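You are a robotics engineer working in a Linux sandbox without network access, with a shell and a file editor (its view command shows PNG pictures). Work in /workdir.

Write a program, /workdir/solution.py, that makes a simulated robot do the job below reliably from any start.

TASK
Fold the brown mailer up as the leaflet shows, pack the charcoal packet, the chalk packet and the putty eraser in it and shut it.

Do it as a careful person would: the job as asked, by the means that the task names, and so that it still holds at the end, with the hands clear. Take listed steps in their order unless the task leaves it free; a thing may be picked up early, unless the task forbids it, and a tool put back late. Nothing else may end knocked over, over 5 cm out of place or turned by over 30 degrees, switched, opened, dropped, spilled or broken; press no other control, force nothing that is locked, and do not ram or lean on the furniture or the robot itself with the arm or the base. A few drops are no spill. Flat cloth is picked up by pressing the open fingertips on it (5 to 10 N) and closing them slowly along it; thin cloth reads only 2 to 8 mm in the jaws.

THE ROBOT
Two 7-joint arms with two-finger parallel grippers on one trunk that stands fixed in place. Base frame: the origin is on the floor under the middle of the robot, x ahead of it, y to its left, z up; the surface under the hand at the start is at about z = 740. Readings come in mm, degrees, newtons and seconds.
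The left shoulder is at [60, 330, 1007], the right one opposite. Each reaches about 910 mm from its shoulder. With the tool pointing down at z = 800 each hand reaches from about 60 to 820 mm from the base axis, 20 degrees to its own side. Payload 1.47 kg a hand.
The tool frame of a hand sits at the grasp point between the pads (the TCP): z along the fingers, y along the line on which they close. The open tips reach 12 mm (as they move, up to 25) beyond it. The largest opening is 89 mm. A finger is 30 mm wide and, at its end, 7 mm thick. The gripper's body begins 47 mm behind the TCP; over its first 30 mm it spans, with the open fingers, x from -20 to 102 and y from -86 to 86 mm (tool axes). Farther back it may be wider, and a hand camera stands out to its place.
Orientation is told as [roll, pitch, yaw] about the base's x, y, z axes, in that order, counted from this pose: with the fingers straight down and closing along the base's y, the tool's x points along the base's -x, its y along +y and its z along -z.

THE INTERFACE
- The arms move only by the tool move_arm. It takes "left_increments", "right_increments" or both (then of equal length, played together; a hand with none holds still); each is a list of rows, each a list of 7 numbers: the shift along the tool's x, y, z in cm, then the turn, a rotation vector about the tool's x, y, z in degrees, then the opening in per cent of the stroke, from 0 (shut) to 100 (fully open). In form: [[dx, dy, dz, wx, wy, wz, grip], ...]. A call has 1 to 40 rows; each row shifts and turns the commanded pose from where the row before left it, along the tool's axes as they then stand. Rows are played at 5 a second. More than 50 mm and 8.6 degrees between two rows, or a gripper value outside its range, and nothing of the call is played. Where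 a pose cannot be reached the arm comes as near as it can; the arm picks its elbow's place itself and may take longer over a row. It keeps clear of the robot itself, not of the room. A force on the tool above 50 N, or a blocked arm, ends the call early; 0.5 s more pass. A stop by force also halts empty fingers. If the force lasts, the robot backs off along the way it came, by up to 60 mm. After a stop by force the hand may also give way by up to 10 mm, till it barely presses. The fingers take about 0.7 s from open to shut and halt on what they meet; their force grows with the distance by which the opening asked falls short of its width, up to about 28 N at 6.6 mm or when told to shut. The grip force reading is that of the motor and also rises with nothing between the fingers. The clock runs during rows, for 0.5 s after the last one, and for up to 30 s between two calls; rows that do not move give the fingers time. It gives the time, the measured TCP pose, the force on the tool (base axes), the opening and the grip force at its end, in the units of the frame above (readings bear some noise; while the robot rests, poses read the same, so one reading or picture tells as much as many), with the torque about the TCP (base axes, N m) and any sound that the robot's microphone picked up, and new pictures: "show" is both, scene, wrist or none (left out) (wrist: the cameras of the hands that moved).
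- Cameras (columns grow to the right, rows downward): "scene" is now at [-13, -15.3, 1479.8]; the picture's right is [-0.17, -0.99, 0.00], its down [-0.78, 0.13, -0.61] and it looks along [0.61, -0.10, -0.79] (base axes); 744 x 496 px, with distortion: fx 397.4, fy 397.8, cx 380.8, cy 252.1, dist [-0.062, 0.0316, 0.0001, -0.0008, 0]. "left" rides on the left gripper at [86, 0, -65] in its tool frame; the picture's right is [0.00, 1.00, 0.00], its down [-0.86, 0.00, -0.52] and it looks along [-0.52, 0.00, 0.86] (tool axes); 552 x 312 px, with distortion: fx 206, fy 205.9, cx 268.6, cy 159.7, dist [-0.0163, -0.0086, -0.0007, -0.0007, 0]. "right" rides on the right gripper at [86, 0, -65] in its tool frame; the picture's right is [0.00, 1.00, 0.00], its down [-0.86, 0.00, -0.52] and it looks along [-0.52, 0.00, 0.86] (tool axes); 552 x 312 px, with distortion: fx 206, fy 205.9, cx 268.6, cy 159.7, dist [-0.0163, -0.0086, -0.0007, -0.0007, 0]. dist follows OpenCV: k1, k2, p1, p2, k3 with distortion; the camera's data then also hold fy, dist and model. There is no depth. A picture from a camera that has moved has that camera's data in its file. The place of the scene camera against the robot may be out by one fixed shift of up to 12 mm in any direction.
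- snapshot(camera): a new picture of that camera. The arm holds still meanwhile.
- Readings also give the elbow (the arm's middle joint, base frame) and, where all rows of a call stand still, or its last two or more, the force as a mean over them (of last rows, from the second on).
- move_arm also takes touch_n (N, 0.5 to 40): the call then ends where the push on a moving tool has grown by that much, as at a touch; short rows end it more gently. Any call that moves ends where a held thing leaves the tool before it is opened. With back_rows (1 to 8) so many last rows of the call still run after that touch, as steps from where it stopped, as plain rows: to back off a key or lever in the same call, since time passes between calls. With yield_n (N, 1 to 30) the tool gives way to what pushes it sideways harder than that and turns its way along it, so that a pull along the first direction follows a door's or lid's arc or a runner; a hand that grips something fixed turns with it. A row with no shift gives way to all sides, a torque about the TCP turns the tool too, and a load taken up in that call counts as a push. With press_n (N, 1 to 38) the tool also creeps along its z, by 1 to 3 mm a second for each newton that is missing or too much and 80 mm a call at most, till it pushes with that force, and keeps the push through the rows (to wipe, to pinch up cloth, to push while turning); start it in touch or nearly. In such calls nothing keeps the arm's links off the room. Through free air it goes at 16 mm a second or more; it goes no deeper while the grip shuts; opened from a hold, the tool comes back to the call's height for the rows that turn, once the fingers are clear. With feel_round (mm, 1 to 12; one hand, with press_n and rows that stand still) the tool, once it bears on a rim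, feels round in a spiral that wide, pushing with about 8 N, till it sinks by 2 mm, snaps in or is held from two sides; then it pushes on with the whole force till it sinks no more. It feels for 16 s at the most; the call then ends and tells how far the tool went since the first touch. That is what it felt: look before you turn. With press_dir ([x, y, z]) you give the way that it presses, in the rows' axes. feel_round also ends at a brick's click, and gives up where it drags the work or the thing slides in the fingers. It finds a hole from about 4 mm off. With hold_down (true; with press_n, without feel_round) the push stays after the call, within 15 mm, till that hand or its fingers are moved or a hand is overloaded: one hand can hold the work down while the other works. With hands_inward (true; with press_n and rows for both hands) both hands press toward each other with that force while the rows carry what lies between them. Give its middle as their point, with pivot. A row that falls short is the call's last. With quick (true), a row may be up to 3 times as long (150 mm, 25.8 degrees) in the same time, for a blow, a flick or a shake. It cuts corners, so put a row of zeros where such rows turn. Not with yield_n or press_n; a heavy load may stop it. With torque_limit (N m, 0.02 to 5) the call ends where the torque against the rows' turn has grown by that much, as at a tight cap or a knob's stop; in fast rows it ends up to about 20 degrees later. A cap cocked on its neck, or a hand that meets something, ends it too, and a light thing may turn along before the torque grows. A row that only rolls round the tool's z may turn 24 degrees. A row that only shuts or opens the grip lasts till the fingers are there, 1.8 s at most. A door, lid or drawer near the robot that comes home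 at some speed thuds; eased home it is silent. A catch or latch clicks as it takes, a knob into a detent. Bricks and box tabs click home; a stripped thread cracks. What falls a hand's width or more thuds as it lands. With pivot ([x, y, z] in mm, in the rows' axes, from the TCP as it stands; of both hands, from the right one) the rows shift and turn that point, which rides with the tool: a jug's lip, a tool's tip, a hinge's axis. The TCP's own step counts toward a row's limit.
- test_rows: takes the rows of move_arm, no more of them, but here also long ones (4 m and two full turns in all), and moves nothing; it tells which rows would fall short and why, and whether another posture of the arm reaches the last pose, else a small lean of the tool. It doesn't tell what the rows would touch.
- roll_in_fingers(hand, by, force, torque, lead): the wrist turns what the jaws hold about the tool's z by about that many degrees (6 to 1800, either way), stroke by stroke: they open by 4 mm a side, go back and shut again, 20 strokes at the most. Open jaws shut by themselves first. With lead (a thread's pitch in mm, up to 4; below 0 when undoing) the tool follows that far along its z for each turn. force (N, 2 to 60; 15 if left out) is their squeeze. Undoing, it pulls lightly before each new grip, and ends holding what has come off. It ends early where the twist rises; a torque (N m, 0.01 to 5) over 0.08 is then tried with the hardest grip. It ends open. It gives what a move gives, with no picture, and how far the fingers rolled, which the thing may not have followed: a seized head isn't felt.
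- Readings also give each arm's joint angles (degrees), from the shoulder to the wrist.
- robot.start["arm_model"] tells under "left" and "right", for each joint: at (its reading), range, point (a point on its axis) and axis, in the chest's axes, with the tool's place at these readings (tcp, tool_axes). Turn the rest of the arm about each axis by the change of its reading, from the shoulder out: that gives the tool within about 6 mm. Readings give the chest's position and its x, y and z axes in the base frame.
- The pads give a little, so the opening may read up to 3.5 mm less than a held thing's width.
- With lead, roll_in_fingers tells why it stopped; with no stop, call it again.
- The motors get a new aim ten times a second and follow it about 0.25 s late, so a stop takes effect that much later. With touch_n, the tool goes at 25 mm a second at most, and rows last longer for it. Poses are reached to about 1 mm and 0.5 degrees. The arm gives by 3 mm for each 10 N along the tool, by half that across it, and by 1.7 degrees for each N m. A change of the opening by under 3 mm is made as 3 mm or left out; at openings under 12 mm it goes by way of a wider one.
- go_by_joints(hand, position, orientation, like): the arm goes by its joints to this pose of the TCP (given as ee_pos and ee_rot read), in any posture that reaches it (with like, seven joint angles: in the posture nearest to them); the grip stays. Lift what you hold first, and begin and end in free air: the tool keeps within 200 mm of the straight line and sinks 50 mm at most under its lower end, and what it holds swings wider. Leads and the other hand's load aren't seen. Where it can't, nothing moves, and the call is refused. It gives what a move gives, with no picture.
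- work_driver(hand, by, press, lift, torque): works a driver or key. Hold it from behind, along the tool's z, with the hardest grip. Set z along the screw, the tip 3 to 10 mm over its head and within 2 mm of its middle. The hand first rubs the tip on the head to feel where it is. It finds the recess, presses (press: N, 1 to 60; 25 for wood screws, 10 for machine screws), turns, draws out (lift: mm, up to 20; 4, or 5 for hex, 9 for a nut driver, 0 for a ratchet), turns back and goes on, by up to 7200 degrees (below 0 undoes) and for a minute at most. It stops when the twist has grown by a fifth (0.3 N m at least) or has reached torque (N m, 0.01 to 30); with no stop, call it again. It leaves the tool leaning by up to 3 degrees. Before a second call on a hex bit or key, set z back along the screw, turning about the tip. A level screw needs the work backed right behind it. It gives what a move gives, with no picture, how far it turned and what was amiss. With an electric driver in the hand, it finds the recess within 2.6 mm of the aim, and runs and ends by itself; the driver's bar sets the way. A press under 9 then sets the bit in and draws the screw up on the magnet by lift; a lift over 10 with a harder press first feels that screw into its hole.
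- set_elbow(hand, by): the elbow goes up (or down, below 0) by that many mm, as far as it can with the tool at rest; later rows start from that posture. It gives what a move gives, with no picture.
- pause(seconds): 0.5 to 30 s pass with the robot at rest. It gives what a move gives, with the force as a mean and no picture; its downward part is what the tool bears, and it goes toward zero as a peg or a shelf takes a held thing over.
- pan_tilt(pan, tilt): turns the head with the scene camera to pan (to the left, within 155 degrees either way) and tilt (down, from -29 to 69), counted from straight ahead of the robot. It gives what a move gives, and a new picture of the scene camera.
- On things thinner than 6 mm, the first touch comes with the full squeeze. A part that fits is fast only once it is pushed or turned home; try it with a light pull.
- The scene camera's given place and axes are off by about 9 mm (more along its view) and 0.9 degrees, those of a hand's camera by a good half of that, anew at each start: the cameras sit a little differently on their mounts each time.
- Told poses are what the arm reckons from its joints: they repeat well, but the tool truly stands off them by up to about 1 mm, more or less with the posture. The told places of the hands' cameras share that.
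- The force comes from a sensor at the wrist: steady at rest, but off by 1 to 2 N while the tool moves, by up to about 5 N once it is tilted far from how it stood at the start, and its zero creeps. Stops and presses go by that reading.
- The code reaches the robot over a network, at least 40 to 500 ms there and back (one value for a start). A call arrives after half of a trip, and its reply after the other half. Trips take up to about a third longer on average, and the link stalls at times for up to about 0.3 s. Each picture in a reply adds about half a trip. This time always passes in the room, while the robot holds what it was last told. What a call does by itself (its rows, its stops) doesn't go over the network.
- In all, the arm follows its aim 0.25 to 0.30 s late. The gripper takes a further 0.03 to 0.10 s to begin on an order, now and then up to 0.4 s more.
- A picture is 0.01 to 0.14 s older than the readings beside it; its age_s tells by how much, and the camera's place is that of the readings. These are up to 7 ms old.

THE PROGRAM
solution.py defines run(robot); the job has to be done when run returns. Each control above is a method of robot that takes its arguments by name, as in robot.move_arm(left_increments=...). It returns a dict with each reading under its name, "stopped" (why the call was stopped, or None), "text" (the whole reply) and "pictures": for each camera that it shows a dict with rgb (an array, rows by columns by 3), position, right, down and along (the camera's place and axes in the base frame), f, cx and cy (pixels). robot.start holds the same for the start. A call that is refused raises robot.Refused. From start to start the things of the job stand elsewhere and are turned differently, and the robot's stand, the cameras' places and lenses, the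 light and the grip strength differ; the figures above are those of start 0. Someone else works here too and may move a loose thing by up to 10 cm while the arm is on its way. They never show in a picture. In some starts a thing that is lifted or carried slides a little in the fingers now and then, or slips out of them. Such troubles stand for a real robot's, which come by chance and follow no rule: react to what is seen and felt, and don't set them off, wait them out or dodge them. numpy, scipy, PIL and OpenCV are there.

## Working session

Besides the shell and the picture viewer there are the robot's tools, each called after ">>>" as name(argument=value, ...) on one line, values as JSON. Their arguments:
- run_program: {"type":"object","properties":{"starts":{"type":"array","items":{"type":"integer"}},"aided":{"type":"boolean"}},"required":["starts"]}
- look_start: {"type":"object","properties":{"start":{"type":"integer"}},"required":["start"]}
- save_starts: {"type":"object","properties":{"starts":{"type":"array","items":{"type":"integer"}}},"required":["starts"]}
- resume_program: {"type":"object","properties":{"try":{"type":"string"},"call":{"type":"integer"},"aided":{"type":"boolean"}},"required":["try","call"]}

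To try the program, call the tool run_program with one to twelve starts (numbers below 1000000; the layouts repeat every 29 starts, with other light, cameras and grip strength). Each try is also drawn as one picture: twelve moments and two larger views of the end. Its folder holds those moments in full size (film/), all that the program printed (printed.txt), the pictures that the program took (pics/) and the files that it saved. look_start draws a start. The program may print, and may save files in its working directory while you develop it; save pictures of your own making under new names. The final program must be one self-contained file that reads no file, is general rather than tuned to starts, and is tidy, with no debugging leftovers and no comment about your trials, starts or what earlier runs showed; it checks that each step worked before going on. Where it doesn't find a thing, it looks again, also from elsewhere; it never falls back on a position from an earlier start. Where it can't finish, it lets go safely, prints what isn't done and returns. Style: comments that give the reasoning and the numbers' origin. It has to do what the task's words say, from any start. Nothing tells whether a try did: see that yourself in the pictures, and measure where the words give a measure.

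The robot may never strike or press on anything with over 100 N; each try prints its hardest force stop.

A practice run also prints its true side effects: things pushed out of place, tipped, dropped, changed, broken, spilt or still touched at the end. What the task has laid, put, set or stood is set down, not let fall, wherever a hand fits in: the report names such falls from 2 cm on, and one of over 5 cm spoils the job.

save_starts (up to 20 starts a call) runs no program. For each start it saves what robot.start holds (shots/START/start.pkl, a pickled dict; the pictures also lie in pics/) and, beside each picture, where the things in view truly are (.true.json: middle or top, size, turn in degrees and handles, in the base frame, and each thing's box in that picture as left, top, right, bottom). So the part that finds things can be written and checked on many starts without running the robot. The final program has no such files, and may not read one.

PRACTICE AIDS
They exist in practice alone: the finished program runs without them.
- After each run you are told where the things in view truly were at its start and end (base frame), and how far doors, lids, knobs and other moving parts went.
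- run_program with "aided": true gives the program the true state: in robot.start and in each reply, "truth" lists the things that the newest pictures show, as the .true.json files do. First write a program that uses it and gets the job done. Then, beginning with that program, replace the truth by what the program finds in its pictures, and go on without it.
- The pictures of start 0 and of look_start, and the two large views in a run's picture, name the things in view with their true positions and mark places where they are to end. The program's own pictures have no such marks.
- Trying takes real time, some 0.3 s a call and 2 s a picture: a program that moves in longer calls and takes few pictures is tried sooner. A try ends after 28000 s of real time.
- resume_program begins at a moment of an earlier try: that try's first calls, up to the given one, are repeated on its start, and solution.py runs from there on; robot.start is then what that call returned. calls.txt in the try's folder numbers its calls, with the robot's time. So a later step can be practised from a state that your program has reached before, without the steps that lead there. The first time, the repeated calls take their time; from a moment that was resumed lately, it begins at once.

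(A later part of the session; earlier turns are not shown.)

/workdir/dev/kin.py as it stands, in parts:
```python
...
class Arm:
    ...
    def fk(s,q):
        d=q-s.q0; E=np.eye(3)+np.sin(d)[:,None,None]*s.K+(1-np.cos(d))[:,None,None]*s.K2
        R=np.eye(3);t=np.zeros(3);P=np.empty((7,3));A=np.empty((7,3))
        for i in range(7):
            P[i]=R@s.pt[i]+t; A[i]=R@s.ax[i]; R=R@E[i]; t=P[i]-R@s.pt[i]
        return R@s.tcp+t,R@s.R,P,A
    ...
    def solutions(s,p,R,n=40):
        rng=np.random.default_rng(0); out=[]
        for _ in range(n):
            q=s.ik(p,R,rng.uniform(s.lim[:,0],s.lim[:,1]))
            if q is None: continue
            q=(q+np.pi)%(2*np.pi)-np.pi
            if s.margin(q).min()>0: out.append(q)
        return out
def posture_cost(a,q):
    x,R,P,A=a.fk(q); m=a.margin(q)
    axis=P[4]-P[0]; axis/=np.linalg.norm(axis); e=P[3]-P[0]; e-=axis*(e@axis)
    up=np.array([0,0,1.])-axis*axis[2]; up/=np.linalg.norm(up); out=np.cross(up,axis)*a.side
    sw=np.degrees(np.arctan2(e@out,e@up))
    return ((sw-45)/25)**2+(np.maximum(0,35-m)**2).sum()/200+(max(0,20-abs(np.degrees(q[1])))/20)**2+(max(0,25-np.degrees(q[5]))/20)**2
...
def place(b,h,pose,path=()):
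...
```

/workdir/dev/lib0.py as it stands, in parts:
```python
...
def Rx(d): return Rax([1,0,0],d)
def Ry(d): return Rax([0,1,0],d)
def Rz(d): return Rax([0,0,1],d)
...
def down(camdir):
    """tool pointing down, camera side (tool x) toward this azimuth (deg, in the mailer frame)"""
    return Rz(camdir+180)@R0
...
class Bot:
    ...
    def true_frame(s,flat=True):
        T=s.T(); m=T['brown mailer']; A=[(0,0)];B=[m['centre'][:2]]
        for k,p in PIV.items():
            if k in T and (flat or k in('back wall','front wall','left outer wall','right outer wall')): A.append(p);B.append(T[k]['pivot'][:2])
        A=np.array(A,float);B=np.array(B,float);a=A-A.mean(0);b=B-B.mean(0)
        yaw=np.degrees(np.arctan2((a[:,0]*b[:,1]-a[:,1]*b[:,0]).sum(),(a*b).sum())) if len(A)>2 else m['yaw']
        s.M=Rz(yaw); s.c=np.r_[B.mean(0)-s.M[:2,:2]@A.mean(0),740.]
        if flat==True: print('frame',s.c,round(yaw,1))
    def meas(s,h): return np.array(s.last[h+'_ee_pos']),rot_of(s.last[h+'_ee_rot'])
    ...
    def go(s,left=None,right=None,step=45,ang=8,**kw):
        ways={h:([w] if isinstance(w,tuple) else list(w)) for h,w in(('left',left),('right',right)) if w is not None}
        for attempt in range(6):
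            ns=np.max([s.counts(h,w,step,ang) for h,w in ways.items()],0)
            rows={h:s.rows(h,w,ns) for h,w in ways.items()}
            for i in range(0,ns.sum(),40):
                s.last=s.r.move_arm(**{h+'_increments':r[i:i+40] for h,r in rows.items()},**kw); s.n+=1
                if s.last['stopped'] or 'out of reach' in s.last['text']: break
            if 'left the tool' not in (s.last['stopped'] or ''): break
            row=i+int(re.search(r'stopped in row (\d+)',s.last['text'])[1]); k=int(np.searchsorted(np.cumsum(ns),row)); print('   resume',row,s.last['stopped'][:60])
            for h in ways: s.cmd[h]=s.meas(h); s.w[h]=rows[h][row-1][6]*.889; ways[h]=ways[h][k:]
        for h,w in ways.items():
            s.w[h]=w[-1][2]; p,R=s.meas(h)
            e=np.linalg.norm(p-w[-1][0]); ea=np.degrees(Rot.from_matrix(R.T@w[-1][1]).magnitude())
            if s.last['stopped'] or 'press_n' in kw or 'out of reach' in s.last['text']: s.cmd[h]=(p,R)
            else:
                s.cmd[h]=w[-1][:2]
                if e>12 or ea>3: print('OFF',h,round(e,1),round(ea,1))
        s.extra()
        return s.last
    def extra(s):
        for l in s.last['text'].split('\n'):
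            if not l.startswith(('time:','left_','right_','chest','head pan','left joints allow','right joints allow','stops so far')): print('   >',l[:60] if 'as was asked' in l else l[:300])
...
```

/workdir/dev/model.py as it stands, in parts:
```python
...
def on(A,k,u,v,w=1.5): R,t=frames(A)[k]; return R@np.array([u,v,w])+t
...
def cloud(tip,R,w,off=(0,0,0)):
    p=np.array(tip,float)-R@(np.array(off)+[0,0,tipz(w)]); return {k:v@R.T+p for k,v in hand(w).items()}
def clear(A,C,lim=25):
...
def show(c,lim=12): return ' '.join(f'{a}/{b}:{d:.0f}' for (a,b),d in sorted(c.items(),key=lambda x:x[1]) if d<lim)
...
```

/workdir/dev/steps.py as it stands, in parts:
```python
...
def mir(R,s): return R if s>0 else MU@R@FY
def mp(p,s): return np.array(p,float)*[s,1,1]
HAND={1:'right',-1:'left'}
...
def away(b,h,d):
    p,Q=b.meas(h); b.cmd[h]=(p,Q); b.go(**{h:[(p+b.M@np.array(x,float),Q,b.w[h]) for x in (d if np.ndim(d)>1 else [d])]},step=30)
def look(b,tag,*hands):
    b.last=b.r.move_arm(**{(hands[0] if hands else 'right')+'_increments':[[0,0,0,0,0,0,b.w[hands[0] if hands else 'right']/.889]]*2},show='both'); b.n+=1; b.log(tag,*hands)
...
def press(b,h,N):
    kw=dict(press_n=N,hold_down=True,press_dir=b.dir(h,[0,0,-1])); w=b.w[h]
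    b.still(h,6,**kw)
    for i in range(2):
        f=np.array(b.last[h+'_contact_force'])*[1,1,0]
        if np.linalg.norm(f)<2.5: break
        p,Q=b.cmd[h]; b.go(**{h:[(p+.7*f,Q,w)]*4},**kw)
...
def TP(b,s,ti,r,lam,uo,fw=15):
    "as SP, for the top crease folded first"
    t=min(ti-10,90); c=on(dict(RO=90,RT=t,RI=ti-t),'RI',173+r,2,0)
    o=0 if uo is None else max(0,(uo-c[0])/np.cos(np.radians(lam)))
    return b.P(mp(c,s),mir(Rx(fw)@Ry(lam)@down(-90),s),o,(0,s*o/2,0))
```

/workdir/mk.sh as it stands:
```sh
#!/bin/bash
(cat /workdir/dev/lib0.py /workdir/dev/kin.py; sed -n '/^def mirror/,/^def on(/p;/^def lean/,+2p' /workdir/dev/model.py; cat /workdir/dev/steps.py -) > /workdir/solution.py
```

>>> resume_program(try="runs/053_start27", call=146, aided=true)

```text
start 27: the program ran to its end; ended at 406 s after 19 calls; force stops 0; side effects: mailer left front ear is still touched; mailer left back ear is still touched; picture: runs/054_start27/film.png
truly, at the start (base frame, mm): brown mailer middle [489.0, 147.0, 741.0], turned -90.0 degrees; charcoal packet middle [591.0, -275.0, 757.0], turned -101.0 degrees; brown mailer inside top [493.0, 147.0, 743.0], turned -90.0 degrees; chalk packet middle [507.0, -254.0, 757.0], turned -104.0 degrees; putty eraser middle [428.0, -234.0, 757.0], turned -107.0 degrees; brown mailer back wall middle [577.0, 147.0, 741.0], turned to -0.0 degrees (shut 90.0, open 0.0); brown mailer left back ear middle [575.0, 260.0, 741.0], turned to 0.0 degrees (shut 90.0, open 0.0); brown mailer left outer wall middle [489.0, 277.0, 741.0], turned to -0.0 degrees (shut 90.0, open 0.0); brown mailer lid middle [663.0, 147.0, 741.0], turned to -0.0 degrees (shut 90.0, open 0.0); brown mailer left lid wing middle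 [662.0, 256.0, 741.0], turned to 0.0 degrees (shut 90.0, open 0.0); brown mailer left wall top middle [489.0, 317.0, 741.0], turned to 0.0 degrees (shut 90.0, open 0.0); brown mailer front wall middle [401.0, 147.0, 741.0], turned to -0.0 degrees (shut 90.0, open 0.0); brown mailer right back ear middle [575.0, 35.0, 741.0], turned to 0.0 degrees (shut 90.0, open 0.0); brown mailer left front ear middle [402.0, 260.0, 741.0], turned to -0.0 degrees (shut 90.0, open 0.0); brown mailer right outer wall middle [488.0, 17.0, 741.0], turned to -0.0 degrees (shut 90.0, open 0.0); brown mailer left inner wall middle [489.0, 356.0, 741.0], turned to 0.0 degrees (shut 90.0, open 0.0)
truly, at the end (base frame, mm): brown mailer middle [469.0, 147.0, 742.0], turned -87.0 degrees; charcoal packet middle [591.0, -275.0, 757.0], turned -101.0 degrees; brown mailer inside top [473.0, 148.0, 743.0], turned -87.0 degrees; chalk packet middle [507.0, -254.0, 757.0], turned -104.0 degrees; putty eraser middle [428.0, -234.0, 757.0], turned -107.0 degrees; brown mailer right inner wall middle [473.0, 61.0, 780.0], turned to 97.2 degrees (shut 90.0, open 0.0); brown mailer right outer wall middle [474.0, 54.0, 778.0], turned to 89.7 degrees (shut 90.0, open 0.0); brown mailer right front ear middle [446.0, 56.0, 776.0], turned to 89.5 degrees (shut 90.0, open 0.0); brown mailer left front ear middle [437.0, 236.0, 776.0], turned to 90.0 degrees (shut 90.0, open 0.0); brown mailer left back ear middle [495.0, 239.0, 778.0], turned to 90.0 degrees (shut 90.0, open 0.0); brown mailer right wall top middle [474.0, 57.0, 815.0], turned to 82.2 degrees (shut 90.0, open 0.0); brown mailer left outer wall middle [463.0, 277.0, 742.0], turned to 0.5 degrees (shut 90.0, open 0.0); brown mailer left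 wall top middle [461.0, 317.0, 742.0], turned to 0.3 degrees (shut 90.0, open 0.0); brown mailer front wall middle [418.0, 145.0, 778.0], turned to 91.1 degrees (shut 90.0, open 0.0); brown mailer back wall middle [523.0, 150.0, 778.0], turned to 86.7 degrees (shut 90.0, open 0.0); brown mailer right lid wing middle [532.0, 42.0, 863.0], turned to 0.1 degrees (shut 90.0, open 0.0)
truly, parts that move: brown mailer back wall turns from 90 (shut) to 0 (open) degrees: -0 at the start, -0 to 86.7 on the way, 86.7 at the end; brown mailer left back ear turns from 90 (shut) to 0 (open) degrees: 0 at the start, 0 to 90.8 on the way, 90 at the end; brown mailer left outer wall turns from 90 (shut) to 0 (open) degrees: -0 at the start, -0 to 0.6 on the way, 0.5 at the end; brown mailer lid turns from 90 (shut) to 0 (open) degrees: -0 at the start, -0 to -0 on the way, -0 at the end; brown mailer left lid wing turns from 90 (shut) to 0 (open) degrees: 0 at the start, 0 to 0 on the way, 0 at the end; brown mailer left wall top turns from 90 (shut) to 0 (open) degrees: 0 at the start, 0 to 0.3 on the way, 0.3 at the end; brown mailer front wall turns from 90 (shut) to 0 (open) degrees: -0 at the start, -0 to 91.1 on the way, 91.1 at the end; brown mailer right back ear turns from 90 (shut) to 0 (open) degrees: 0 at the start, 0 to 89.5 on the way, 89.5 at the end
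[1] start r:[477.   57.4 762.6] F[-4.1 -3.9 15.1] l:[467.8 237.3 749.5] F[1.5 1.3 1.3] B=87 F=91 LO=0 RO=90 LBe=90 LFe=90 RFe=90 RT=72.3 RI=107.8 [470. 148. 742.]
   > heard: click
[3] 9.7 0.7 r:[91.5  1.6 15.5] F[-0.8 -0.5  0. ] B=87 F=91 LO=0 RO=90 LBe=90 LFe=90 RFe=90 RT=82.0 RI=98.3 [ 1.  -0.9  2. ]
[5] 12.4 0.0 r:[89.6  1.  15.5] F[ 0.1 -0.2  0.5] F=91 LO=0 RO=90 LBe=90 RBe=89 LFe=90 RFe=90 RT=82.0 RI=97.4 [ 1.  -0.9  2. ]
[7] 16.3 0.0 r:[87.6  1.  15.4] F[ 0.3 -0.2  0.4] B=87 F=91 LO=0 RO=90 LBe=90 LFe=90 RFe=90 RT=82.0 RI=97.4 [ 1.  -0.9  2. ]
[9] 20.5 0.0 r:[85.7  1.3 15.4] F[ 0.4 -0.2  0.4] B=87 F=91 LO=0 RO=90 LBe=90 LFe=90 RFe=90 RT=82.0 RI=97.4 [-0.  -0.8  2. ]
[11] 29.9 0.1 r:[81.2  1.4 15.9] F[ 0.1 -0.3  0.3] B=87 F=91 LO=0 RO=90 LBe=90 LFe=90 RFe=90 RT=82.0 RI=97.4 [ 1.  -0.9  2. ]
[13] 14.0 0.2 r:[88.6  1.4 15.5] F[ 0.4 -0.3  0.3] B=87 F=91 LO=0 RO=90 LBe=90 LFe=90 RFe=90 RT=82.0 RI=97.4 [-0.  -0.8  2. ]
[15] 10.8 0.1 r:[90.7  1.6 15.3] F[-0.1 -0.2  0.3] F=91 LO=0 RO=90 LBe=90 RBe=89 LFe=90 RFe=90 RT=82.0 RI=97.4 [ 1.  -0.9  2. ]
[17] 9.2 27.7 r:[91.1  1.7 15.3] F[ 0.5 -0.4  1.4] B=87 F=91 LO=0 RO=90 LBe=90 LFe=90 RFe=90 RT=82.2 RI=98.2 [-0.  -0.8  1. ]
[19] 40.5 0.0 r:[86.7  1.5 16.3] F[-0.  -0.3  0.4] B=87 F=91 LO=0 RO=90 LBe=90 LFe=90 RFe=90 RT=82.2 RI=97.2 [ 1.  -0.9  2. ]
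```

```bash
cd /workdir
cat >> dev/steps.py <<'E'
def side2(b,s,p0=None):
    h=HAND[s]; g=HAND[-s]; P=lambda t,a:b.P(mp(t,s),mir(Rx(15)@Ry(a)@down(-90),s),0,(0,s*6,0))
    place(b,h,P([280,0,100],45),[P([222,0,48],45),P([150,0,110],35),P([90,0,100],45),P([50,0,90],30),P([87,0,15],0)])
    p,Q=b.meas(g)
    b.go(**{g:(p+[0,0,70],Q,0),h:P([275,0,48],45)},step=10); look(b,'up',g)
    b.go(**{h:P([222,0,48],45)},step=15)
    b.go(**{g:(p-[0,0,1],Q,0)},step=8); look(b,'down',g,h)
    pt=lambda o,t,i,r:on(dict(RO=o,RT=t,RI=i),'RI',173+r,0,0)
    b.go(**{h:[P(pt(o,4,4,np.interp(o,[20,60,90],[55,50,25])),45) for o in (40,60,80,90)]},step=10); look(b,f'90',h)
    P=lambda *x:TP(b,s,*x)
    b.go(**{h:[P(6,25,45,126)]},step=3)
    b.go(**{h:[P(*x) for x in ((30,25,45,113),(50,25,45,103),(65,26,42,97),(80,28,38,96),(100,33,28,96))]},step=4); look(b,'100',h)
    b.go(**{h:[P(*x) for x in ((120,40,18,96),(135,46,10,96),(150,50,3,96),(160,54,0,96))]},step=4); look(b,'160',h)
    R=mir(Rx(15)@down(-90),s); P=lambda w,o,uo=94.7:b.P([s*(uo-max(o,9.2)/2),2,w],R,o)
    for o in (20,12,0,9.5,30):
        b.go(**{h:P(23,o)},step=2); look(b,f'{b.last[h+"_grip_width"]} {b.last[h+"_grip_force"]}',h)
E
./mk.sh <<'E'
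def run(robot):
    b=Bot(robot); b.w=dict(left=0,right=40); look(b,'start','right','left'); b.true_frame(False)
    R=Rx(15)@down(-90); b.go(right=[b.P([90,2,23],R,25),b.P([90,2,23],R,0),b.P([90,2,23],R,0)],step=3)
    b.go(left=(*b.cmd['left'],24)); away(b,'left',[(0,0,90),(-80,0,120)]); look(b,'free','right'); b.true_frame(False)
    side2(b,-1)
    print([k for k in b.last])
    away(b,'left',[(0,0,90),(-120,0,140)]); b.go(right=(*b.cmd['right'],30)); away(b,'right',[(0,0,90),(120,0,140)]); look(b,'free','right')
E
```

```text
(no output)
```

>>> resume_program(try="runs/054_start27", call=165, aided=true)

```text
start 27: the program ran to its end; ended at 471 s after 33 calls; force stops 0; side effects: none; picture: runs/055_start27/film.png
truly, at the start (base frame, mm): brown mailer middle [489.0, 147.0, 741.0], turned -90.0 degrees; charcoal packet middle [591.0, -275.0, 757.0], turned -101.0 degrees; brown mailer inside top [493.0, 147.0, 743.0], turned -90.0 degrees; chalk packet middle [507.0, -254.0, 757.0], turned -104.0 degrees; putty eraser middle [428.0, -234.0, 757.0], turned -107.0 degrees; brown mailer back wall middle [577.0, 147.0, 741.0], turned to -0.0 degrees (shut 90.0, open 0.0); brown mailer left back ear middle [575.0, 260.0, 741.0], turned to 0.0 degrees (shut 90.0, open 0.0); brown mailer left outer wall middle [489.0, 277.0, 741.0], turned to -0.0 degrees (shut 90.0, open 0.0); brown mailer lid middle [663.0, 147.0, 741.0], turned to -0.0 degrees (shut 90.0, open 0.0); brown mailer left lid wing middle [662.0, 256.0, 741.0], turned to 0.0 degrees (shut 90.0, open 0.0); brown mailer left wall top middle [489.0, 317.0, 741.0], turned to 0.0 degrees (shut 90.0, open 0.0); brown mailer front wall middle [401.0, 147.0, 741.0],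 turned to -0.0 degrees (shut 90.0, open 0.0); brown mailer right back ear middle [575.0, 35.0, 741.0], turned to 0.0 degrees (shut 90.0, open 0.0); brown mailer left front ear middle [402.0, 260.0, 741.0], turned to -0.0 degrees (shut 90.0, open 0.0); brown mailer right outer wall middle [488.0, 17.0, 741.0], turned to -0.0 degrees (shut 90.0, open 0.0); brown mailer left inner wall middle [489.0, 356.0, 741.0], turned to 0.0 degrees (shut 90.0, open 0.0)
truly, at the end (base frame, mm): brown mailer middle [468.0, 149.0, 741.0], turned -87.0 degrees; charcoal packet middle [591.0, -275.0, 757.0], turned -101.0 degrees; brown mailer inside top [472.0, 149.0, 743.0], turned -87.0 degrees; chalk packet middle [507.0, -254.0, 757.0], turned -104.0 degrees; putty eraser middle [428.0, -234.0, 757.0], turned -107.0 degrees; brown mailer left lid wing middle [517.0, 260.0, 863.0], turned to 0.1 degrees (shut 90.0, open 0.0); brown mailer right lid wing middle [526.0, 43.0, 863.0], turned to 0.1 degrees (shut 90.0, open 0.0); brown mailer left wall top middle [464.0, 239.0, 815.0], turned to 80.3 degrees (shut 90.0, open 0.0); brown mailer right wall top middle [472.0, 59.0, 815.0], turned to 83.1 degrees (shut 90.0, open 0.0); brown mailer left outer wall middle [464.0, 243.0, 778.0], turned to 89.7 degrees (shut 90.0, open 0.0); brown mailer left inner wall middle [464.0, 236.0, 780.0], turned to 99.1 degrees (shut 90.0, open 0.0); brown mailer right outer wall middle [472.0, 56.0, 778.0], turned to 89.6 degrees (shut 90.0, open 0.0); brown mailer left front ear middle [435.0, 238.0, 777.0], turned to 89.5 degrees (shut 90.0, open 0.0); brown mailer left back ear middle [494.0, 241.0, 777.0], turned to 89.5 degrees (shut 90.0, open 0.0); brown mailer right inner wall middle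 [472.0, 63.0, 780.0], turned to 96.3 degrees (shut 90.0, open 0.0); brown mailer right front ear middle [443.0, 58.0, 777.0], turned to 89.5 degrees (shut 90.0, open 0.0)
truly, parts that move: brown mailer back wall turns from 90 (shut) to 0 (open) degrees: -0 at the start, -0 to 88.9 on the way, 88.9 at the end; brown mailer left back ear turns from 90 (shut) to 0 (open) degrees: 0 at the start, 0 to 90.5 on the way, 89.5 at the end; brown mailer left outer wall turns from 90 (shut) to 0 (open) degrees: -0 at the start, -0 to 90.3 on the way, 89.7 at the end; brown mailer lid turns from 90 (shut) to 0 (open) degrees: -0 at the start, -0 to 0.6 on the way, 0.5 at the end; brown mailer left lid wing turns from 90 (shut) to 0 (open) degrees: 0 at the start, 0 to 0.1 on the way, 0.1 at the end; brown mailer left wall top turns from 90 (shut) to 0 (open) degrees: 0 at the start, 0 to 99 on the way, 80.3 at the end; brown mailer front wall turns from 90 (shut) to 0 (open) degrees: -0 at the start, -0 to 91.1 on the way, 89 at the end; brown mailer right back ear turns from 90 (shut) to 0 (open) degrees: 0 at the start, 0 to 89.5 on the way, 89.5 at the end
[1] start r:[476.   61.4 756.3] F[-0.3  0.   0.5] l:[467.8 237.1 749.4] F[-0.5  0.6  1.3] B=87 F=91 LO=0 RO=90 LBe=90 LFe=90 RFe=90 RT=82.2 RI=97.2 [469. 147. 742.]
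[5] free r:[89.1  1.8 22.5] F[ 0.1 -0.3  0.3] B=88 F=91 RO=90 Lid=1 LBe=80 LFe=80 RFe=90 RT=82.4 RI=98.0 [-1.6  0.7  2. ]
posture [-80.   16.3  43.8 130.   37.7  61.7 115.1] 8.7
[9] up r:[90.4  1.1 92.1] F[ 0.1 -0.3 -0.3] B=88 F=91 RO=90 Lid=1 RFe=90 RT=82.4 RI=98.0 [-0.  -0.7 71. ]
[12] down r:[90.2  0.7 22.2] F[-0.2 -0.1  1.8] l:[-226.6    0.5   44.2] F[-0.5 -0.3  0. ] B=88 F=91 LO=16 RO=90 Lid=1 RFe=90 LT=9.1 RT=82.7 LI=8.3 RI=97.7 [-1.  -0.7  3. ]
[14] 90 l:[-95.3   1.  103.2] F[-0.8 -0.1  0.5] LO=90 RO=90 LBe=89 RBe=90 LFe=90 RFe=90 LT=4.5 RT=82.7 LI=3.8 RI=97.7 [-0.  -1.7  2. ]
[17] 100 l:[-75.    5.2  61.2] F[-0.2 -0.6  1.7] LO=90 RO=90 LBe=90 RBe=90 LFe=90 RFe=90 LT=91.9 RT=82.9 LI=9.1 RI=97.5 [-1.  -1.7  2. ]
[19] 160 l:[-81.5   1.9  25.2] F[1.1 0.3 0.8] F=89 LO=90 RO=90 LBe=90 RBe=90 LFe=90 RFe=90 LT=99.0 RT=83.0 LI=60.0 RI=97.4 [-1.  -1.7  2. ]
[21] 24.8 11.4 l:[-84.    2.3  25.1] F[2.4 0.2 3.6] F=89 LO=89 RO=90 LBe=89 RBe=90 LFe=89 RFe=90 LT=93.2 RT=83.0 LI=70.7 RI=97.4 [-1.  -0.7  2. ]
[23] 17.9 13.4 l:[-88.2   2.5  25.7] F[ 3.  -0.7  5.2] LO=89 RO=90 LBe=89 RBe=90 LFe=89 RFe=90 LT=74.6 RT=83.0 LI=97.7 RI=97.4 [-1.  -1.7  1. ]
[25] 9.2 27.7 l:[-90.6   2.9  25.5] F[ 1.4 -6.2 14. ] LO=90 RO=90 LBe=90 RBe=90 LFe=90 RFe=90 LT=71.2 RT=83.0 LI=108.9 RI=97.4 [-1.  -0.7  2. ]
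[27] 9.7 2.2 l:[-90.3   2.   24.1] F[-0.2  0.3 -0.1] LO=90 RO=90 LBe=90 LFe=90 RFe=90 LT=79.5 RT=83.0 LI=100.8 RI=97.4 [-0.  -1.7  2. ]
[29] 29.9 1.0 l:[-80.    1.9  24.4] F[-0.9  0.1  0.1] B=88 F=89 LO=90 RO=90 LBe=90 LFe=90 RFe=90 LT=79.8 RT=83.0 LI=99.6 RI=97.4 [-0.  -1.7  2. ]
['stopped', 'text', 'time', 'left_ee_pos', 'left_ee_rot', 'left_contact_force', 'left_mean force', 'left_ft_torque', 'left_grip_width', 'left_grip_force', 'left_joint angles', 'left_elbow', 'right_ee_pos', 'right_ee_rot', 'right_contact_force', 'right_mean force', 'right_ft_torque', 'right_grip_width', 'right_grip_force', 'right_joint angles', 'right_elbow', "left joints allow a turn about the tool's z of", 'chest position', 'chest axes', 'head pan, tilt', 'truth', 'pictures']
   > heard: click
[33] free r:[210.8   1.2 161.1] F[-0.  -0.3  0.3] LO=90 RO=90 LBe=90 LFe=90 RFe=90 LT=80.3 RT=83.1 LI=99.1 RI=96.3 [-0.  -1.7  1. ]
```

```bash
cd /workdir
tail -2 runs/055_start27/calls.txt
```

```text
197 469.8 s move_arm
198 470.9 s move_arm
```

View /workdir/runs/055_start27/film.png

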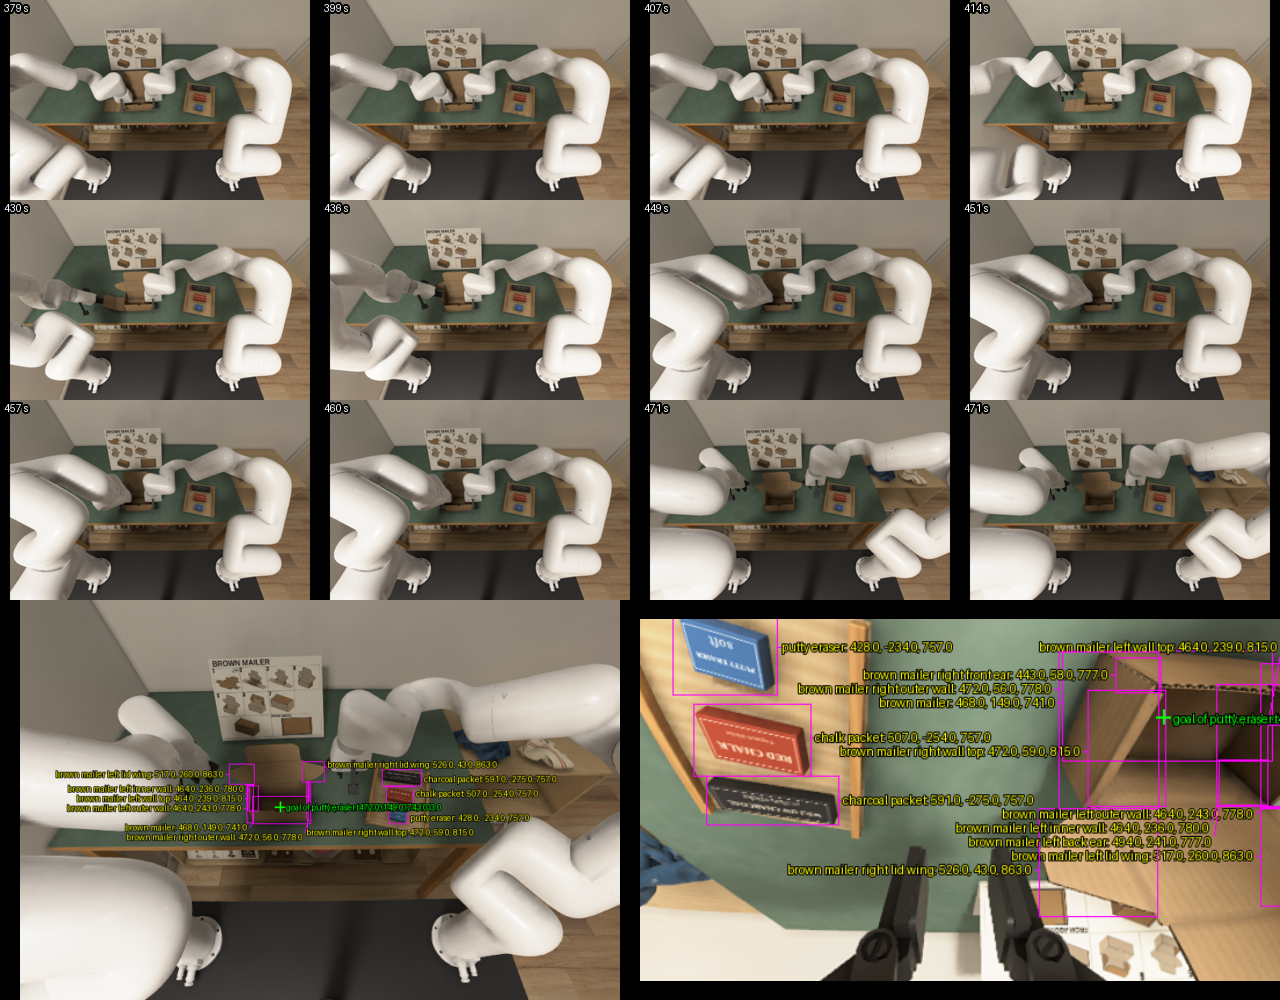

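```bash
cd /workdir
cat > dev/t.py <<'E'
exec(open('dev/model.py').read())
A=dict(F=89,B=88.5,RO=90,LO=90,RT=82,LT=82,RI=98,LI=98,RFe=90,RBe=90,LFe=90,LBe=90)
for w in (50,58): print('chalk',w,show(clear(A,cloud([0,2,8],Rx(12)@down(-90),w)),15))
for vc in (-8,-12,-16):
  for tw in (26,30,34,38):
    print('char',vc,tw,[show(clear(A,cloud([0,vc,tw],down(0),w)),8) for w in (42,48)])
for lam in (20,40): print('eraser',show(clear(A,cloud([0,-12,40],Rx(12)@down(-90),58)),15))
E
python3 dev/t.py; python3 -c "
import json
for t in json.load(open('shots/27/pics/000_scene.true.json'))['things']:
    if 'packet' in t['name'] or 'eraser' in t['name'] or 'inside' in t['name']: print(t)"
```

```text
chalk 50 pad-/base:3 pad+/base:3 pad-/table:6 pad+/table:6 rib-/base:13 rib+/base:13 body/F:14
chalk 58 pad-/base:3 pad+/base:3 pad-/table:6 pad+/table:6 link/LI:13 link/RI:13 rib+/base:13 rib-/base:13 body/F:14 link/RT:14 link/LT:14
char -8 26 ['link/Lid:-1 link/F:0', 'link/Lid:-1 link/F:-0 rib+/F:7']
char -8 30 ['link/Lid:-1 link/F:3', 'link/Lid:-1 link/F:1 rib+/F:7']
char -8 34 ['link/Lid:-1 link/F:6', 'link/Lid:-1 link/F:3 rib+/F:7']
char -8 38 ['link/Lid:-1', 'link/Lid:-1 link/F:6 rib+/F:7']
char -12 26 ['link/Lid:-1 link/F:-1 rib+/F:6', 'link/Lid:-1 link/F:-1 rib+/F:3']
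char -12 30 ['link/Lid:-1 link/F:1 rib+/F:6', 'link/Lid:-1 link/F:-1 rib+/F:3']
char -12 34 ['link/Lid:-1 link/F:3 rib+/F:6', 'link/Lid:-1 link/F:1 rib+/F:3']
char -12 38 ['link/Lid:-1 link/F:5 rib+/F:6', 'link/Lid:-1 rib+/F:3 link/F:3']
char -16 26 ['link/F:-1 rib+/F:2 link/Lid:2 pad+/F:7', 'rib+/F:-1 link/F:-1 link/Lid:-0 pad+/F:4']
char -16 30 ['link/F:-1 rib+/F:2 link/Lid:2 pad+/F:8', 'rib+/F:-1 link/F:-1 link/Lid:-0 pad+/F:5']
char -16 34 ['link/F:0 rib+/F:2 link/Lid:2 pad+/F:8', 'rib+/F:-1 link/F:-0 link/Lid:0 pad+/F:5']
char -16 38 ['rib+/F:2 link/Lid:2 link/F:3 pad+/F:8', 'rib+/F:-1 link/Lid:0 link/F:0 pad+/F:5']
eraser 
eraser 
{'name': 'charcoal packet', 'centre': [591.0, -275.0, 757.0], 'size': [135.0, 42.0, 16.0], 'yaw': -101.0, 'tilt': 0, 'foot_top_z': [749.0, 765.0], 'box': [449, 210, 497, 230]}
{'name': 'brown mailer inside', 'top': [493.0, 147.0, 743.0], 'size': [142.0, 76.0], 'yaw': -90.0}
{'name': 'chalk packet', 'centre': [507.0, -254.0, 757.0], 'size': [85.0, 50.0, 16.0], 'yaw': -104.0, 'tilt': 0, 'foot_top_z': [749.0, 765.0], 'box': [454, 231, 487, 255]}
{'name': 'putty eraser', 'centre': [428.0, -234.0, 757.0], 'size': [52.0, 38.0, 16.0], 'yaw': -107.0, 'tilt': 0, 'foot_top_z': [749.0, 765.0], 'box': [457, 258, 480, 277]}
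```

```bash
cd /workdir && cat >> dev/steps.py <<'E'
def pack(b):
    h='right'
    for name,across,lean_,cam,v,top in (('chalk packet',1,12,-90,3,3),('putty eraser',0,12,-90,-13,19),('charcoal packet',1,0,0,-13,35)):
        T=b.goods[name]; W=T['size'][across]; c=b.M.T@(np.array(T['centre'])-b.c); yaw=T['yaw']-np.degrees(np.arctan2(b.M[1,0],b.M[0,0]))
        Rp=Rx(lean_)@down(cam); t=(yaw+90*across)-(cam+90); t=(t+90)%180-90; R=Rz(t)@Rp
        lift=12*np.sin(np.radians(lean_)); g=c+[0,0,-3+lift]; put=np.array([0,v,top+5+lift])
        print(name,t)
        place(b,h,b.P(g+[0,0,120],R,W+20),[b.P(g,R,W),b.P(put+[0,-30,130],Rp,W),b.P(put,Rp,W)])
        b.go(right=[b.P(g+[0,0,20],R,W+20)],step=30); b.go(right=b.P(g,R,W+20),step=6)
        b.go(right=[b.P(g,R,W-3)]*3); look(b,f'grip {b.last["right_grip_width"]} {b.last["right_grip_force"]}',h)
        b.go(right=[b.P(g+[0,0,130],R,W-3)],step=25); look(b,'up',h)
        b.go(right=[b.P([0,-45,150],Rp,W-3),b.P([0,min(v,-20) if cam==0 else v,90],Rp,W-3),b.P(put+[0,0,25 if cam else 8],Rp,W-3)],step=15)
        b.go(right=b.P(put-[0,0,4],Rp,W-3),step=2,touch_n=3); look(b,'set',h)
        p,Q=b.meas(h); b.go(right=[(p,Q,W+6)]*3)
        b.go(right=[b.P([0,v,90],Rp,W+6),b.P([0,-45,150],Rp,W+6)],step=12); look(b,'out',h)
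        for k,x in b.T().items():
            if k in b.goods: print('  ',k,b.M.T@(np.array(x['centre'])-b.c),x['yaw'],x['tilt'])
E
./mk.sh <<'E'
def run(robot):
    b=Bot(robot); b.w=dict(left=30,right=30); look(b,'start','right','left'); b.true_frame(False)
    b.goods={k:t for k,t in b.T().items() if 'packet' in k or 'eraser' in k}
    pack(b)
E
```

```text
(no output)
```

>>> resume_program(try="runs/055_start27", call=198, aided=true)

```text
start 27: the program ran to its end; ended at 584 s after 44 calls; force stops 0; side effects: goods board was pushed out of place; picture: runs/056_start27/film.png
truly, at the start (base frame, mm): brown mailer middle [489.0, 147.0, 741.0], turned -90.0 degrees; charcoal packet middle [591.0, -275.0, 757.0], turned -101.0 degrees; brown mailer inside top [493.0, 147.0, 743.0], turned -90.0 degrees; chalk packet middle [507.0, -254.0, 757.0], turned -104.0 degrees; putty eraser middle [428.0, -234.0, 757.0], turned -107.0 degrees; brown mailer back wall middle [577.0, 147.0, 741.0], turned to -0.0 degrees (shut 90.0, open 0.0); brown mailer left back ear middle [575.0, 260.0, 741.0], turned to 0.0 degrees (shut 90.0, open 0.0); brown mailer left outer wall middle [489.0, 277.0, 741.0], turned to -0.0 degrees (shut 90.0, open 0.0); brown mailer lid middle [663.0, 147.0, 741.0], turned to -0.0 degrees (shut 90.0, open 0.0); brown mailer left lid wing middle [662.0, 256.0, 741.0], turned to 0.0 degrees (shut 90.0, open 0.0); brown mailer left wall top middle [489.0, 317.0, 741.0], turned to 0.0 degrees (shut 90.0, open 0.0); brown mailer front wall middle [401.0, 147.0, 741.0], turned to -0.0 degrees (shut 90.0, open 0.0); brown mailer right back ear middle [575.0, 35.0, 741.0], turned to 0.0 degrees (shut 90.0, open 0.0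); brown mailer left front ear middle [402.0, 260.0, 741.0], turned to -0.0 degrees (shut 90.0, open 0.0); brown mailer right outer wall middle [488.0, 17.0, 741.0], turned to -0.0 degrees (shut 90.0, open 0.0); brown mailer left inner wall middle [489.0, 356.0, 741.0], turned to 0.0 degrees (shut 90.0, open 0.0)
truly, at the end (base frame, mm): brown mailer middle [535.0, -289.0, 759.0], turned 97.0 degrees; putty eraser middle [463.0, -347.0, 757.0], turned -99.0 degrees; brown mailer right lid wing middle [481.0, -197.0, 889.0], turned to -1.2 degrees (shut 90.0, open 0.0); brown mailer right outer wall middle [523.0, -200.0, 804.0], turned to 89.7 degrees (shut 90.0, open 0.0)
truly, parts that move: brown mailer back wall turns from 90 (shut) to 0 (open) degrees: -0 at the start, -0 to 91 on the way, 89.4 at the end; brown mailer left back ear turns from 90 (shut) to 0 (open) degrees: 0 at the start, 0 to 90.2 on the way, 89.5 at the end; brown mailer left outer wall turns from 90 (shut) to 0 (open) degrees: -0 at the start, -0 to 90.3 on the way, 89.6 at the end; brown mailer lid turns from 90 (shut) to 0 (open) degrees: -0 at the start, -0 to 37.1 on the way, 16.4 at the end; brown mailer left lid wing turns from 90 (shut) to 0 (open) degrees: 0 at the start, -1.2 to 0.1 on the way, -1.1 at the end; brown mailer left wall top turns from 90 (shut) to 0 (open) degrees: 0 at the start, 0 to 99 on the way, 80.6 at the end; brown mailer front wall turns from 90 (shut) to 0 (open) degrees: -0 at the start, -0 to 91.1 on the way, 89 at the end; brown mailer right back ear turns from 90 (shut) to 0 (open) degrees: 0 at the start, 0 to 89.5 on the way, 89.5 at the end
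 80.4] 35.3
[7] grip 49.9 18.6 r:[403.8  22.1  16.3] F[-0.1 -0.2  0.1] B=89 F=89 LO=90 Lid=0 Tuck=0 LFe=90 LT=80.3 RT=83.1 LI=99.1 [0. 0. 1.]
[9] up r:[403.6  21.  146.6] F[-0.2 -0.3 -0.4] B=89 F=89 LO=90 Lid=0 Tuck=0 LFe=90 LT=80.3 LI=99.1 [0. 0. 1.]
   > right hand out of reach, approached as far as the arm can: row 25 (row 25: joint 7 at its end (1 is at the shoulder); short by 7.0 mm and 1.0 degrees)
   > stopped in row 21 (right hand): the force on the tool change
[13] set r:[ 16.  -50.8  79.8] F[-0.  -0.1  0.6] B=89 F=89 LO=90 RO=90 Lid=0 LFe=90 RFe=90 LT=80.3 RT=83.1 LI=99.1 RI=96.3 [0. 0. 1.]
   > right hand out of reach, approached as far as the arm can: row 1 (row 1: joint 7 at its end (1 is at the shoulder); short by 11.0 mm and 3.0 degrees)
[16] out r:[ 16.1 -51.   80.7] F[0.  0.  0.4] B=89 F=89 LO=90 RO=90 Lid=0 LFe=90 LT=80.3 RT=83.1 LI=99.1 RI=96.3 [0. 0. 1.]
   charcoal packet [428.9 104.7  17. ] -101.0 0
   chalk packet [ 15.8 -51.7  82. ] -163.0 1
   putty eraser [380.9 -56.4  17. ] -107.0 0
putty eraser -19.46281667591684
posture [-85.6  55.9 112.2 145.8 -65.6  71.3 -97.7] 0.2
[22] grip 50.8 2.8 r:[383.  -55.5  19.6] F[ 3.2 -0.9  9.2] B=91 F=89 LO=90 RO=90 Lid=11 Tuck=-6 LBe=90 LFe=90 LT=80.6 LI=98.8 LW=-1 RW=-1 [444.5   2.9  25. ]
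[24] up r:[380.2 -56.9 146.3] F[-0.1 -0.1  0.3] B=91 F=89 LO=90 RO=90 Lid=11 Tuck=-6 LFe=90 LT=80.6 LI=98.8 LW=-1 RW=-1 [444.5   2.9  25. ]
[27] set r:[ -0.4 -12.4  20.7] F[-0.2 -0.2  0.3] B=91 RO=90 Lid=11 RW=-1 [444.5   2.9  25. ]
[30] out r:[ -0.8 -43.9 148.8] F[-0.2 -0.2  0.2] B=91 RO=90 Lid=11 Tuck=-6 RT=85.1 RW=-1 [444.5   2.9  25. ]
   charcoal packet [492.3 137.   17. ] -85.0 0
charcoal packet -13.46281667591684
posture [-17.1  17.8  25.3 108.5  -9.1  55.7 113.3] 2.2
   > the right wrist leant on something, up to 15 N
OFF right 25.4 1.4
   > the right wrist leant on something, up to 21 N
OFF right 23.6 1.3
   > the right wrist leant on something, up to 14 N
[36] grip 67.2 16.0 r:[426.5 111.2  41.5] F[ -6.6 -13.2  32.8] B=84 F=81 LO=90 RO=90 Lid=35 RBe=89 LFe=90 LI=98.8 RI=96.6 RW=-1 [451.4  22.6  25. ]
   > the right wrist leant on something, up to 12 N
[38] up r:[428.9 104.5 144.3] F[-0.1 -0.1  0.2] B=89 F=89 RO=90 Lid=16 Tuck=-4 LFe=90 LT=80.6 RT=82.4 LI=98.8 RI=97.0 RW=-1 [454.6  27.5  26. ]
[41] set r:[ -0.6 -13.1  37.5] F[-0.3 -0.1  0.2] B=89 RO=90 RW=-1 [440.5  48.1  19. ]
[44] out r:[ -0.2 -45.1 151.5] F[-0.1  0.   0.1] RO=90 RW=-1 [440.5  48.1  19. ]
   putty eraser [495.3 -26.3  17. ] -99.0 0
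```

```bash
cd /workdir && head -8 runs/056_start27/printed.txt | cut -c1-250; cat > dev/t.py <<'E'
exec(open('dev/lib0.py').read()); exec(open('dev/kin.py').read())
st=pickle.load(open('shots/27/start.pkl','rb')); a=Arm(st,'right')
print(a.pt); print(a.ax.round(2)); print(np.degrees(a.q0))
M=Rz(-87); c=np.array([468,149,740.])
def pose(t,R): return (c+M@np.array(t,float),M@R)
for nm,ps in dict(pick=pose([403,22,40],Rz(-17)@Rx(12)@down(-90)),pick2=pose([403,22,40],Rz(163)@Rx(12)@down(-90)),put=pose([0,3,30],Rx(12)@down(-90)),char=pose([0,-13,60],down(0)),char2=pose([0,-13,60],down(180))).items():
    S=sorted(a.solutions(*ps,120),key=lambda q:posture_cost(a,q)); print(nm,len(S))
    for q in S[:12:2]: print('  ',np.degrees(q).round(),round(posture_cost(a,q),1),a.fk(q)[2][3].round())
E
python3 dev/t.py
```

```text
[1] start r:[480.  -61.7 901. ] F[-0.3  0.   0.4] l:[463.7 349.4 904.6] F[0.  0.3 0.5] LO=90 RO=90 Tuck=0 LBe=90 LFe=90 RFe=90 LT=80.3 RT=83.1 LI=99.1 [468. 149. 741.]
chalk packet 73.53718332408317
posture [ 93.   20.5 -92.3 129.5  40.2  55.4  80.4] 35.3
[7] grip 49.9 18.6 r:[403.8  22.1  16.3] F[-0.1 -0.2  0.1] B=89 F=89 LO=90 Lid=0 Tuck=0 LFe=90 LT=80.3 RT=83.1 LI=99.1 [0. 0. 1.]
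[9] up r:[403.6  21.  146.6] F[-0.2 -0.3 -0.4] B=89 F=89 LO=90 Lid=0 Tuck=0 LFe=90 LT=80.3 LI=99.1 [0. 0. 1.]
   > right hand out of reach, approached as far as the arm can: row 25 (row 25: joint 7 at its end (1 is at the shoulder); short by 7.0 mm and 1.0 degrees)
   > stopped in row 21 (right hand): the force on the tool change
[13] set r:[ 16.  -50.8  79.8] F[-0.  -0.1  0.6] B=89 F=89 LO=90 RO=90 Lid=0 LFe=90 RFe=90 LT=80.3 RT=83.1 LI=99.1 RI=96.3 [0. 0. 1.]
[[  60.3 -330.1 1006.9]
 [  60.3 -330.1 1006.9]
 [  30.3 -486.5 1252.8]
 [  72.4 -462.7 1273.1]
 [ 354.  -260.4 1328.6]
 [ 354.  -260.4 1328.6]
 [ 411.6 -211.2 1231.4]]
[[ 0.   0.   1. ]
 [-1.   0.2  0. ]
 [-0.1 -0.5  0.8]
 [-0.6  0.7  0.4]
 [ 0.8  0.7 -0.1]
 [-0.7  0.8 -0. ]
 [-0.  -0.  -1. ]]
[  79.1  -32.9  -44.6  117.7  -22.6   87.5 -139.5]
pick 64
   [ -65.   49.   77.  134.  -79.   52. -101.] 0.0 [ 204. -517. 1188.]
   [ 120.  -37. -110.  135.  -71.   41. -105.] 0.2 [ 199. -473. 1228.]
   [ 113.  -58.  -99.  134.  -84.   60. -100.] 0.2 [ 207. -543. 1154.]
   [ 124.  -31. -116.  136.  -65.   35. -108.] 0.5 [ 196. -444. 1246.]
   [ 137.  -22. -129.  137.  -52.   26. -115.] 1.3 [ 190. -397. 1267.]
   [ -69.   79.   88.  134.  -95.   79. -100.] 1.9 [ 212. -581. 1061.]
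pick2 66
   [ 126.  -52. -110.  117.  -48.   65.   55.] 0.0 [ 241. -497. 1174.]
   [-56.  55.  72. 116. -51.  68.  57.] 0.1 [ 242. -508. 1161.]
   [-56.  57.  74. 116. -53.  69.  58.] 0.1 [ 243. -514. 1153.]
   [ 132.  -41. -119.  118.  -37.   58.   48.] 0.2 [ 236. -458. 1210.]
   [ 134.  -39. -122.  118.  -34.   56.   46.] 0.3 [ 235. -447. 1218.]
   [ 135.  -38. -123.  118.  -32.   56.   45.] 0.3 [ 234. -442. 1221.]
put 42
   [  9.  61.  60.  91. -71.  62. -93.] 0.0 [ 319. -245. 1127.]
   [  33.   43.   22.   94.  -36.   42. -107.] 1.4 [ 247. -185. 1188.]
   [-156.  -47. -145.   93.  -48.   47. -102.] 2.1 [ 271. -205. 1175.]
   [  1.  86.  87.  90. -98.  86. -91.] 2.5 [ 352. -273. 1026.]
   [  50.   40.    2.   96.  -17.   37. -119.] 3.1 [ 206. -153. 1196.]
   [  54.   40.   -3.   96.  -12.   36. -122.] 3.5 [ 197. -146. 1197.]
char 53
   [ 27.  44.  31.  88. -26.  55. 152.] 1.7 [ 259. -199. 1185.]
   [ 21.  47.  39.  87. -33.  58. 157.] 1.8 [ 275. -211. 1176.]
   [ 19.  49.  42.  87. -36.  59. 158.] 1.9 [ 280. -216. 1172.]
   [-151.  -44. -152.   88.  -24.   55.  151.] 3.0 [ 255. -195. 1187.]
   [-147.  -42. -158.   88.  -19.   53.  148.] 3.6 [ 244. -186. 1192.]
   [ 57.  40.  -9.  89.   7.  52. 133.] 4.1 [ 190. -142. 1198.]
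char2 49
   [  9.  60.  61.  85. -55.  68. -14.] 0.0 [ 316. -243. 1132.]
   [  8.  62.  64.  85. -57.  70. -13.] 0.1 [ 320. -246. 1125.]
   [ 19.  49.  42.  87. -36.  59. -22.] 0.3 [ 281. -216. 1171.]
   [  4.  71.  76.  84. -70.  79.  -9.] 0.8 [ 338. -259. 1088.]
   [-155.  -45. -146.   87.  -28.   56.  -26.] 2.1 [ 264. -203. 1182.]
   [-152.  -44. -150.   88.  -25.   55.  -28.] 2.3 [ 257. -197. 1186.]
```

```bash
cd /workdir && python3 - <<'E'
s=open('dev/steps.py').read()
s=s.replace("t=(t+90)%180-90; R=Rz(t)@Rp\n","t=(t+90)%180-90\n        if name=='chalk packet' and t>0: t-=180\n        R=Rz(t)@Rp\n").replace("('charcoal packet',1,0,0,-13,35)","('charcoal packet',1,0,180,-13,35)").replace("if cam==0 else v","if cam==180 else v").replace("25 if cam else 8","25 if cam==-90 else 8")
open('dev/steps.py','w').write(s)
s=open('dev/lib0.py').read()
s=s.replace("        s.extra()\n        return s.last","        s.extra()\n        if 'out of reach' in s.last['text']: raise RuntimeError('reach')\n        return s.last")
open('dev/lib0.py','w').write(s)
E
./mk.sh <<'E'
def run(robot):
    b=Bot(robot); b.w=dict(left=30,right=30); look(b,'start','right','left'); b.true_frame(False)
    b.goods={k:t for k,t in b.T().items() if 'packet' in k or 'eraser' in k}
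    pack(b)
E
```

```text
(no output)
```

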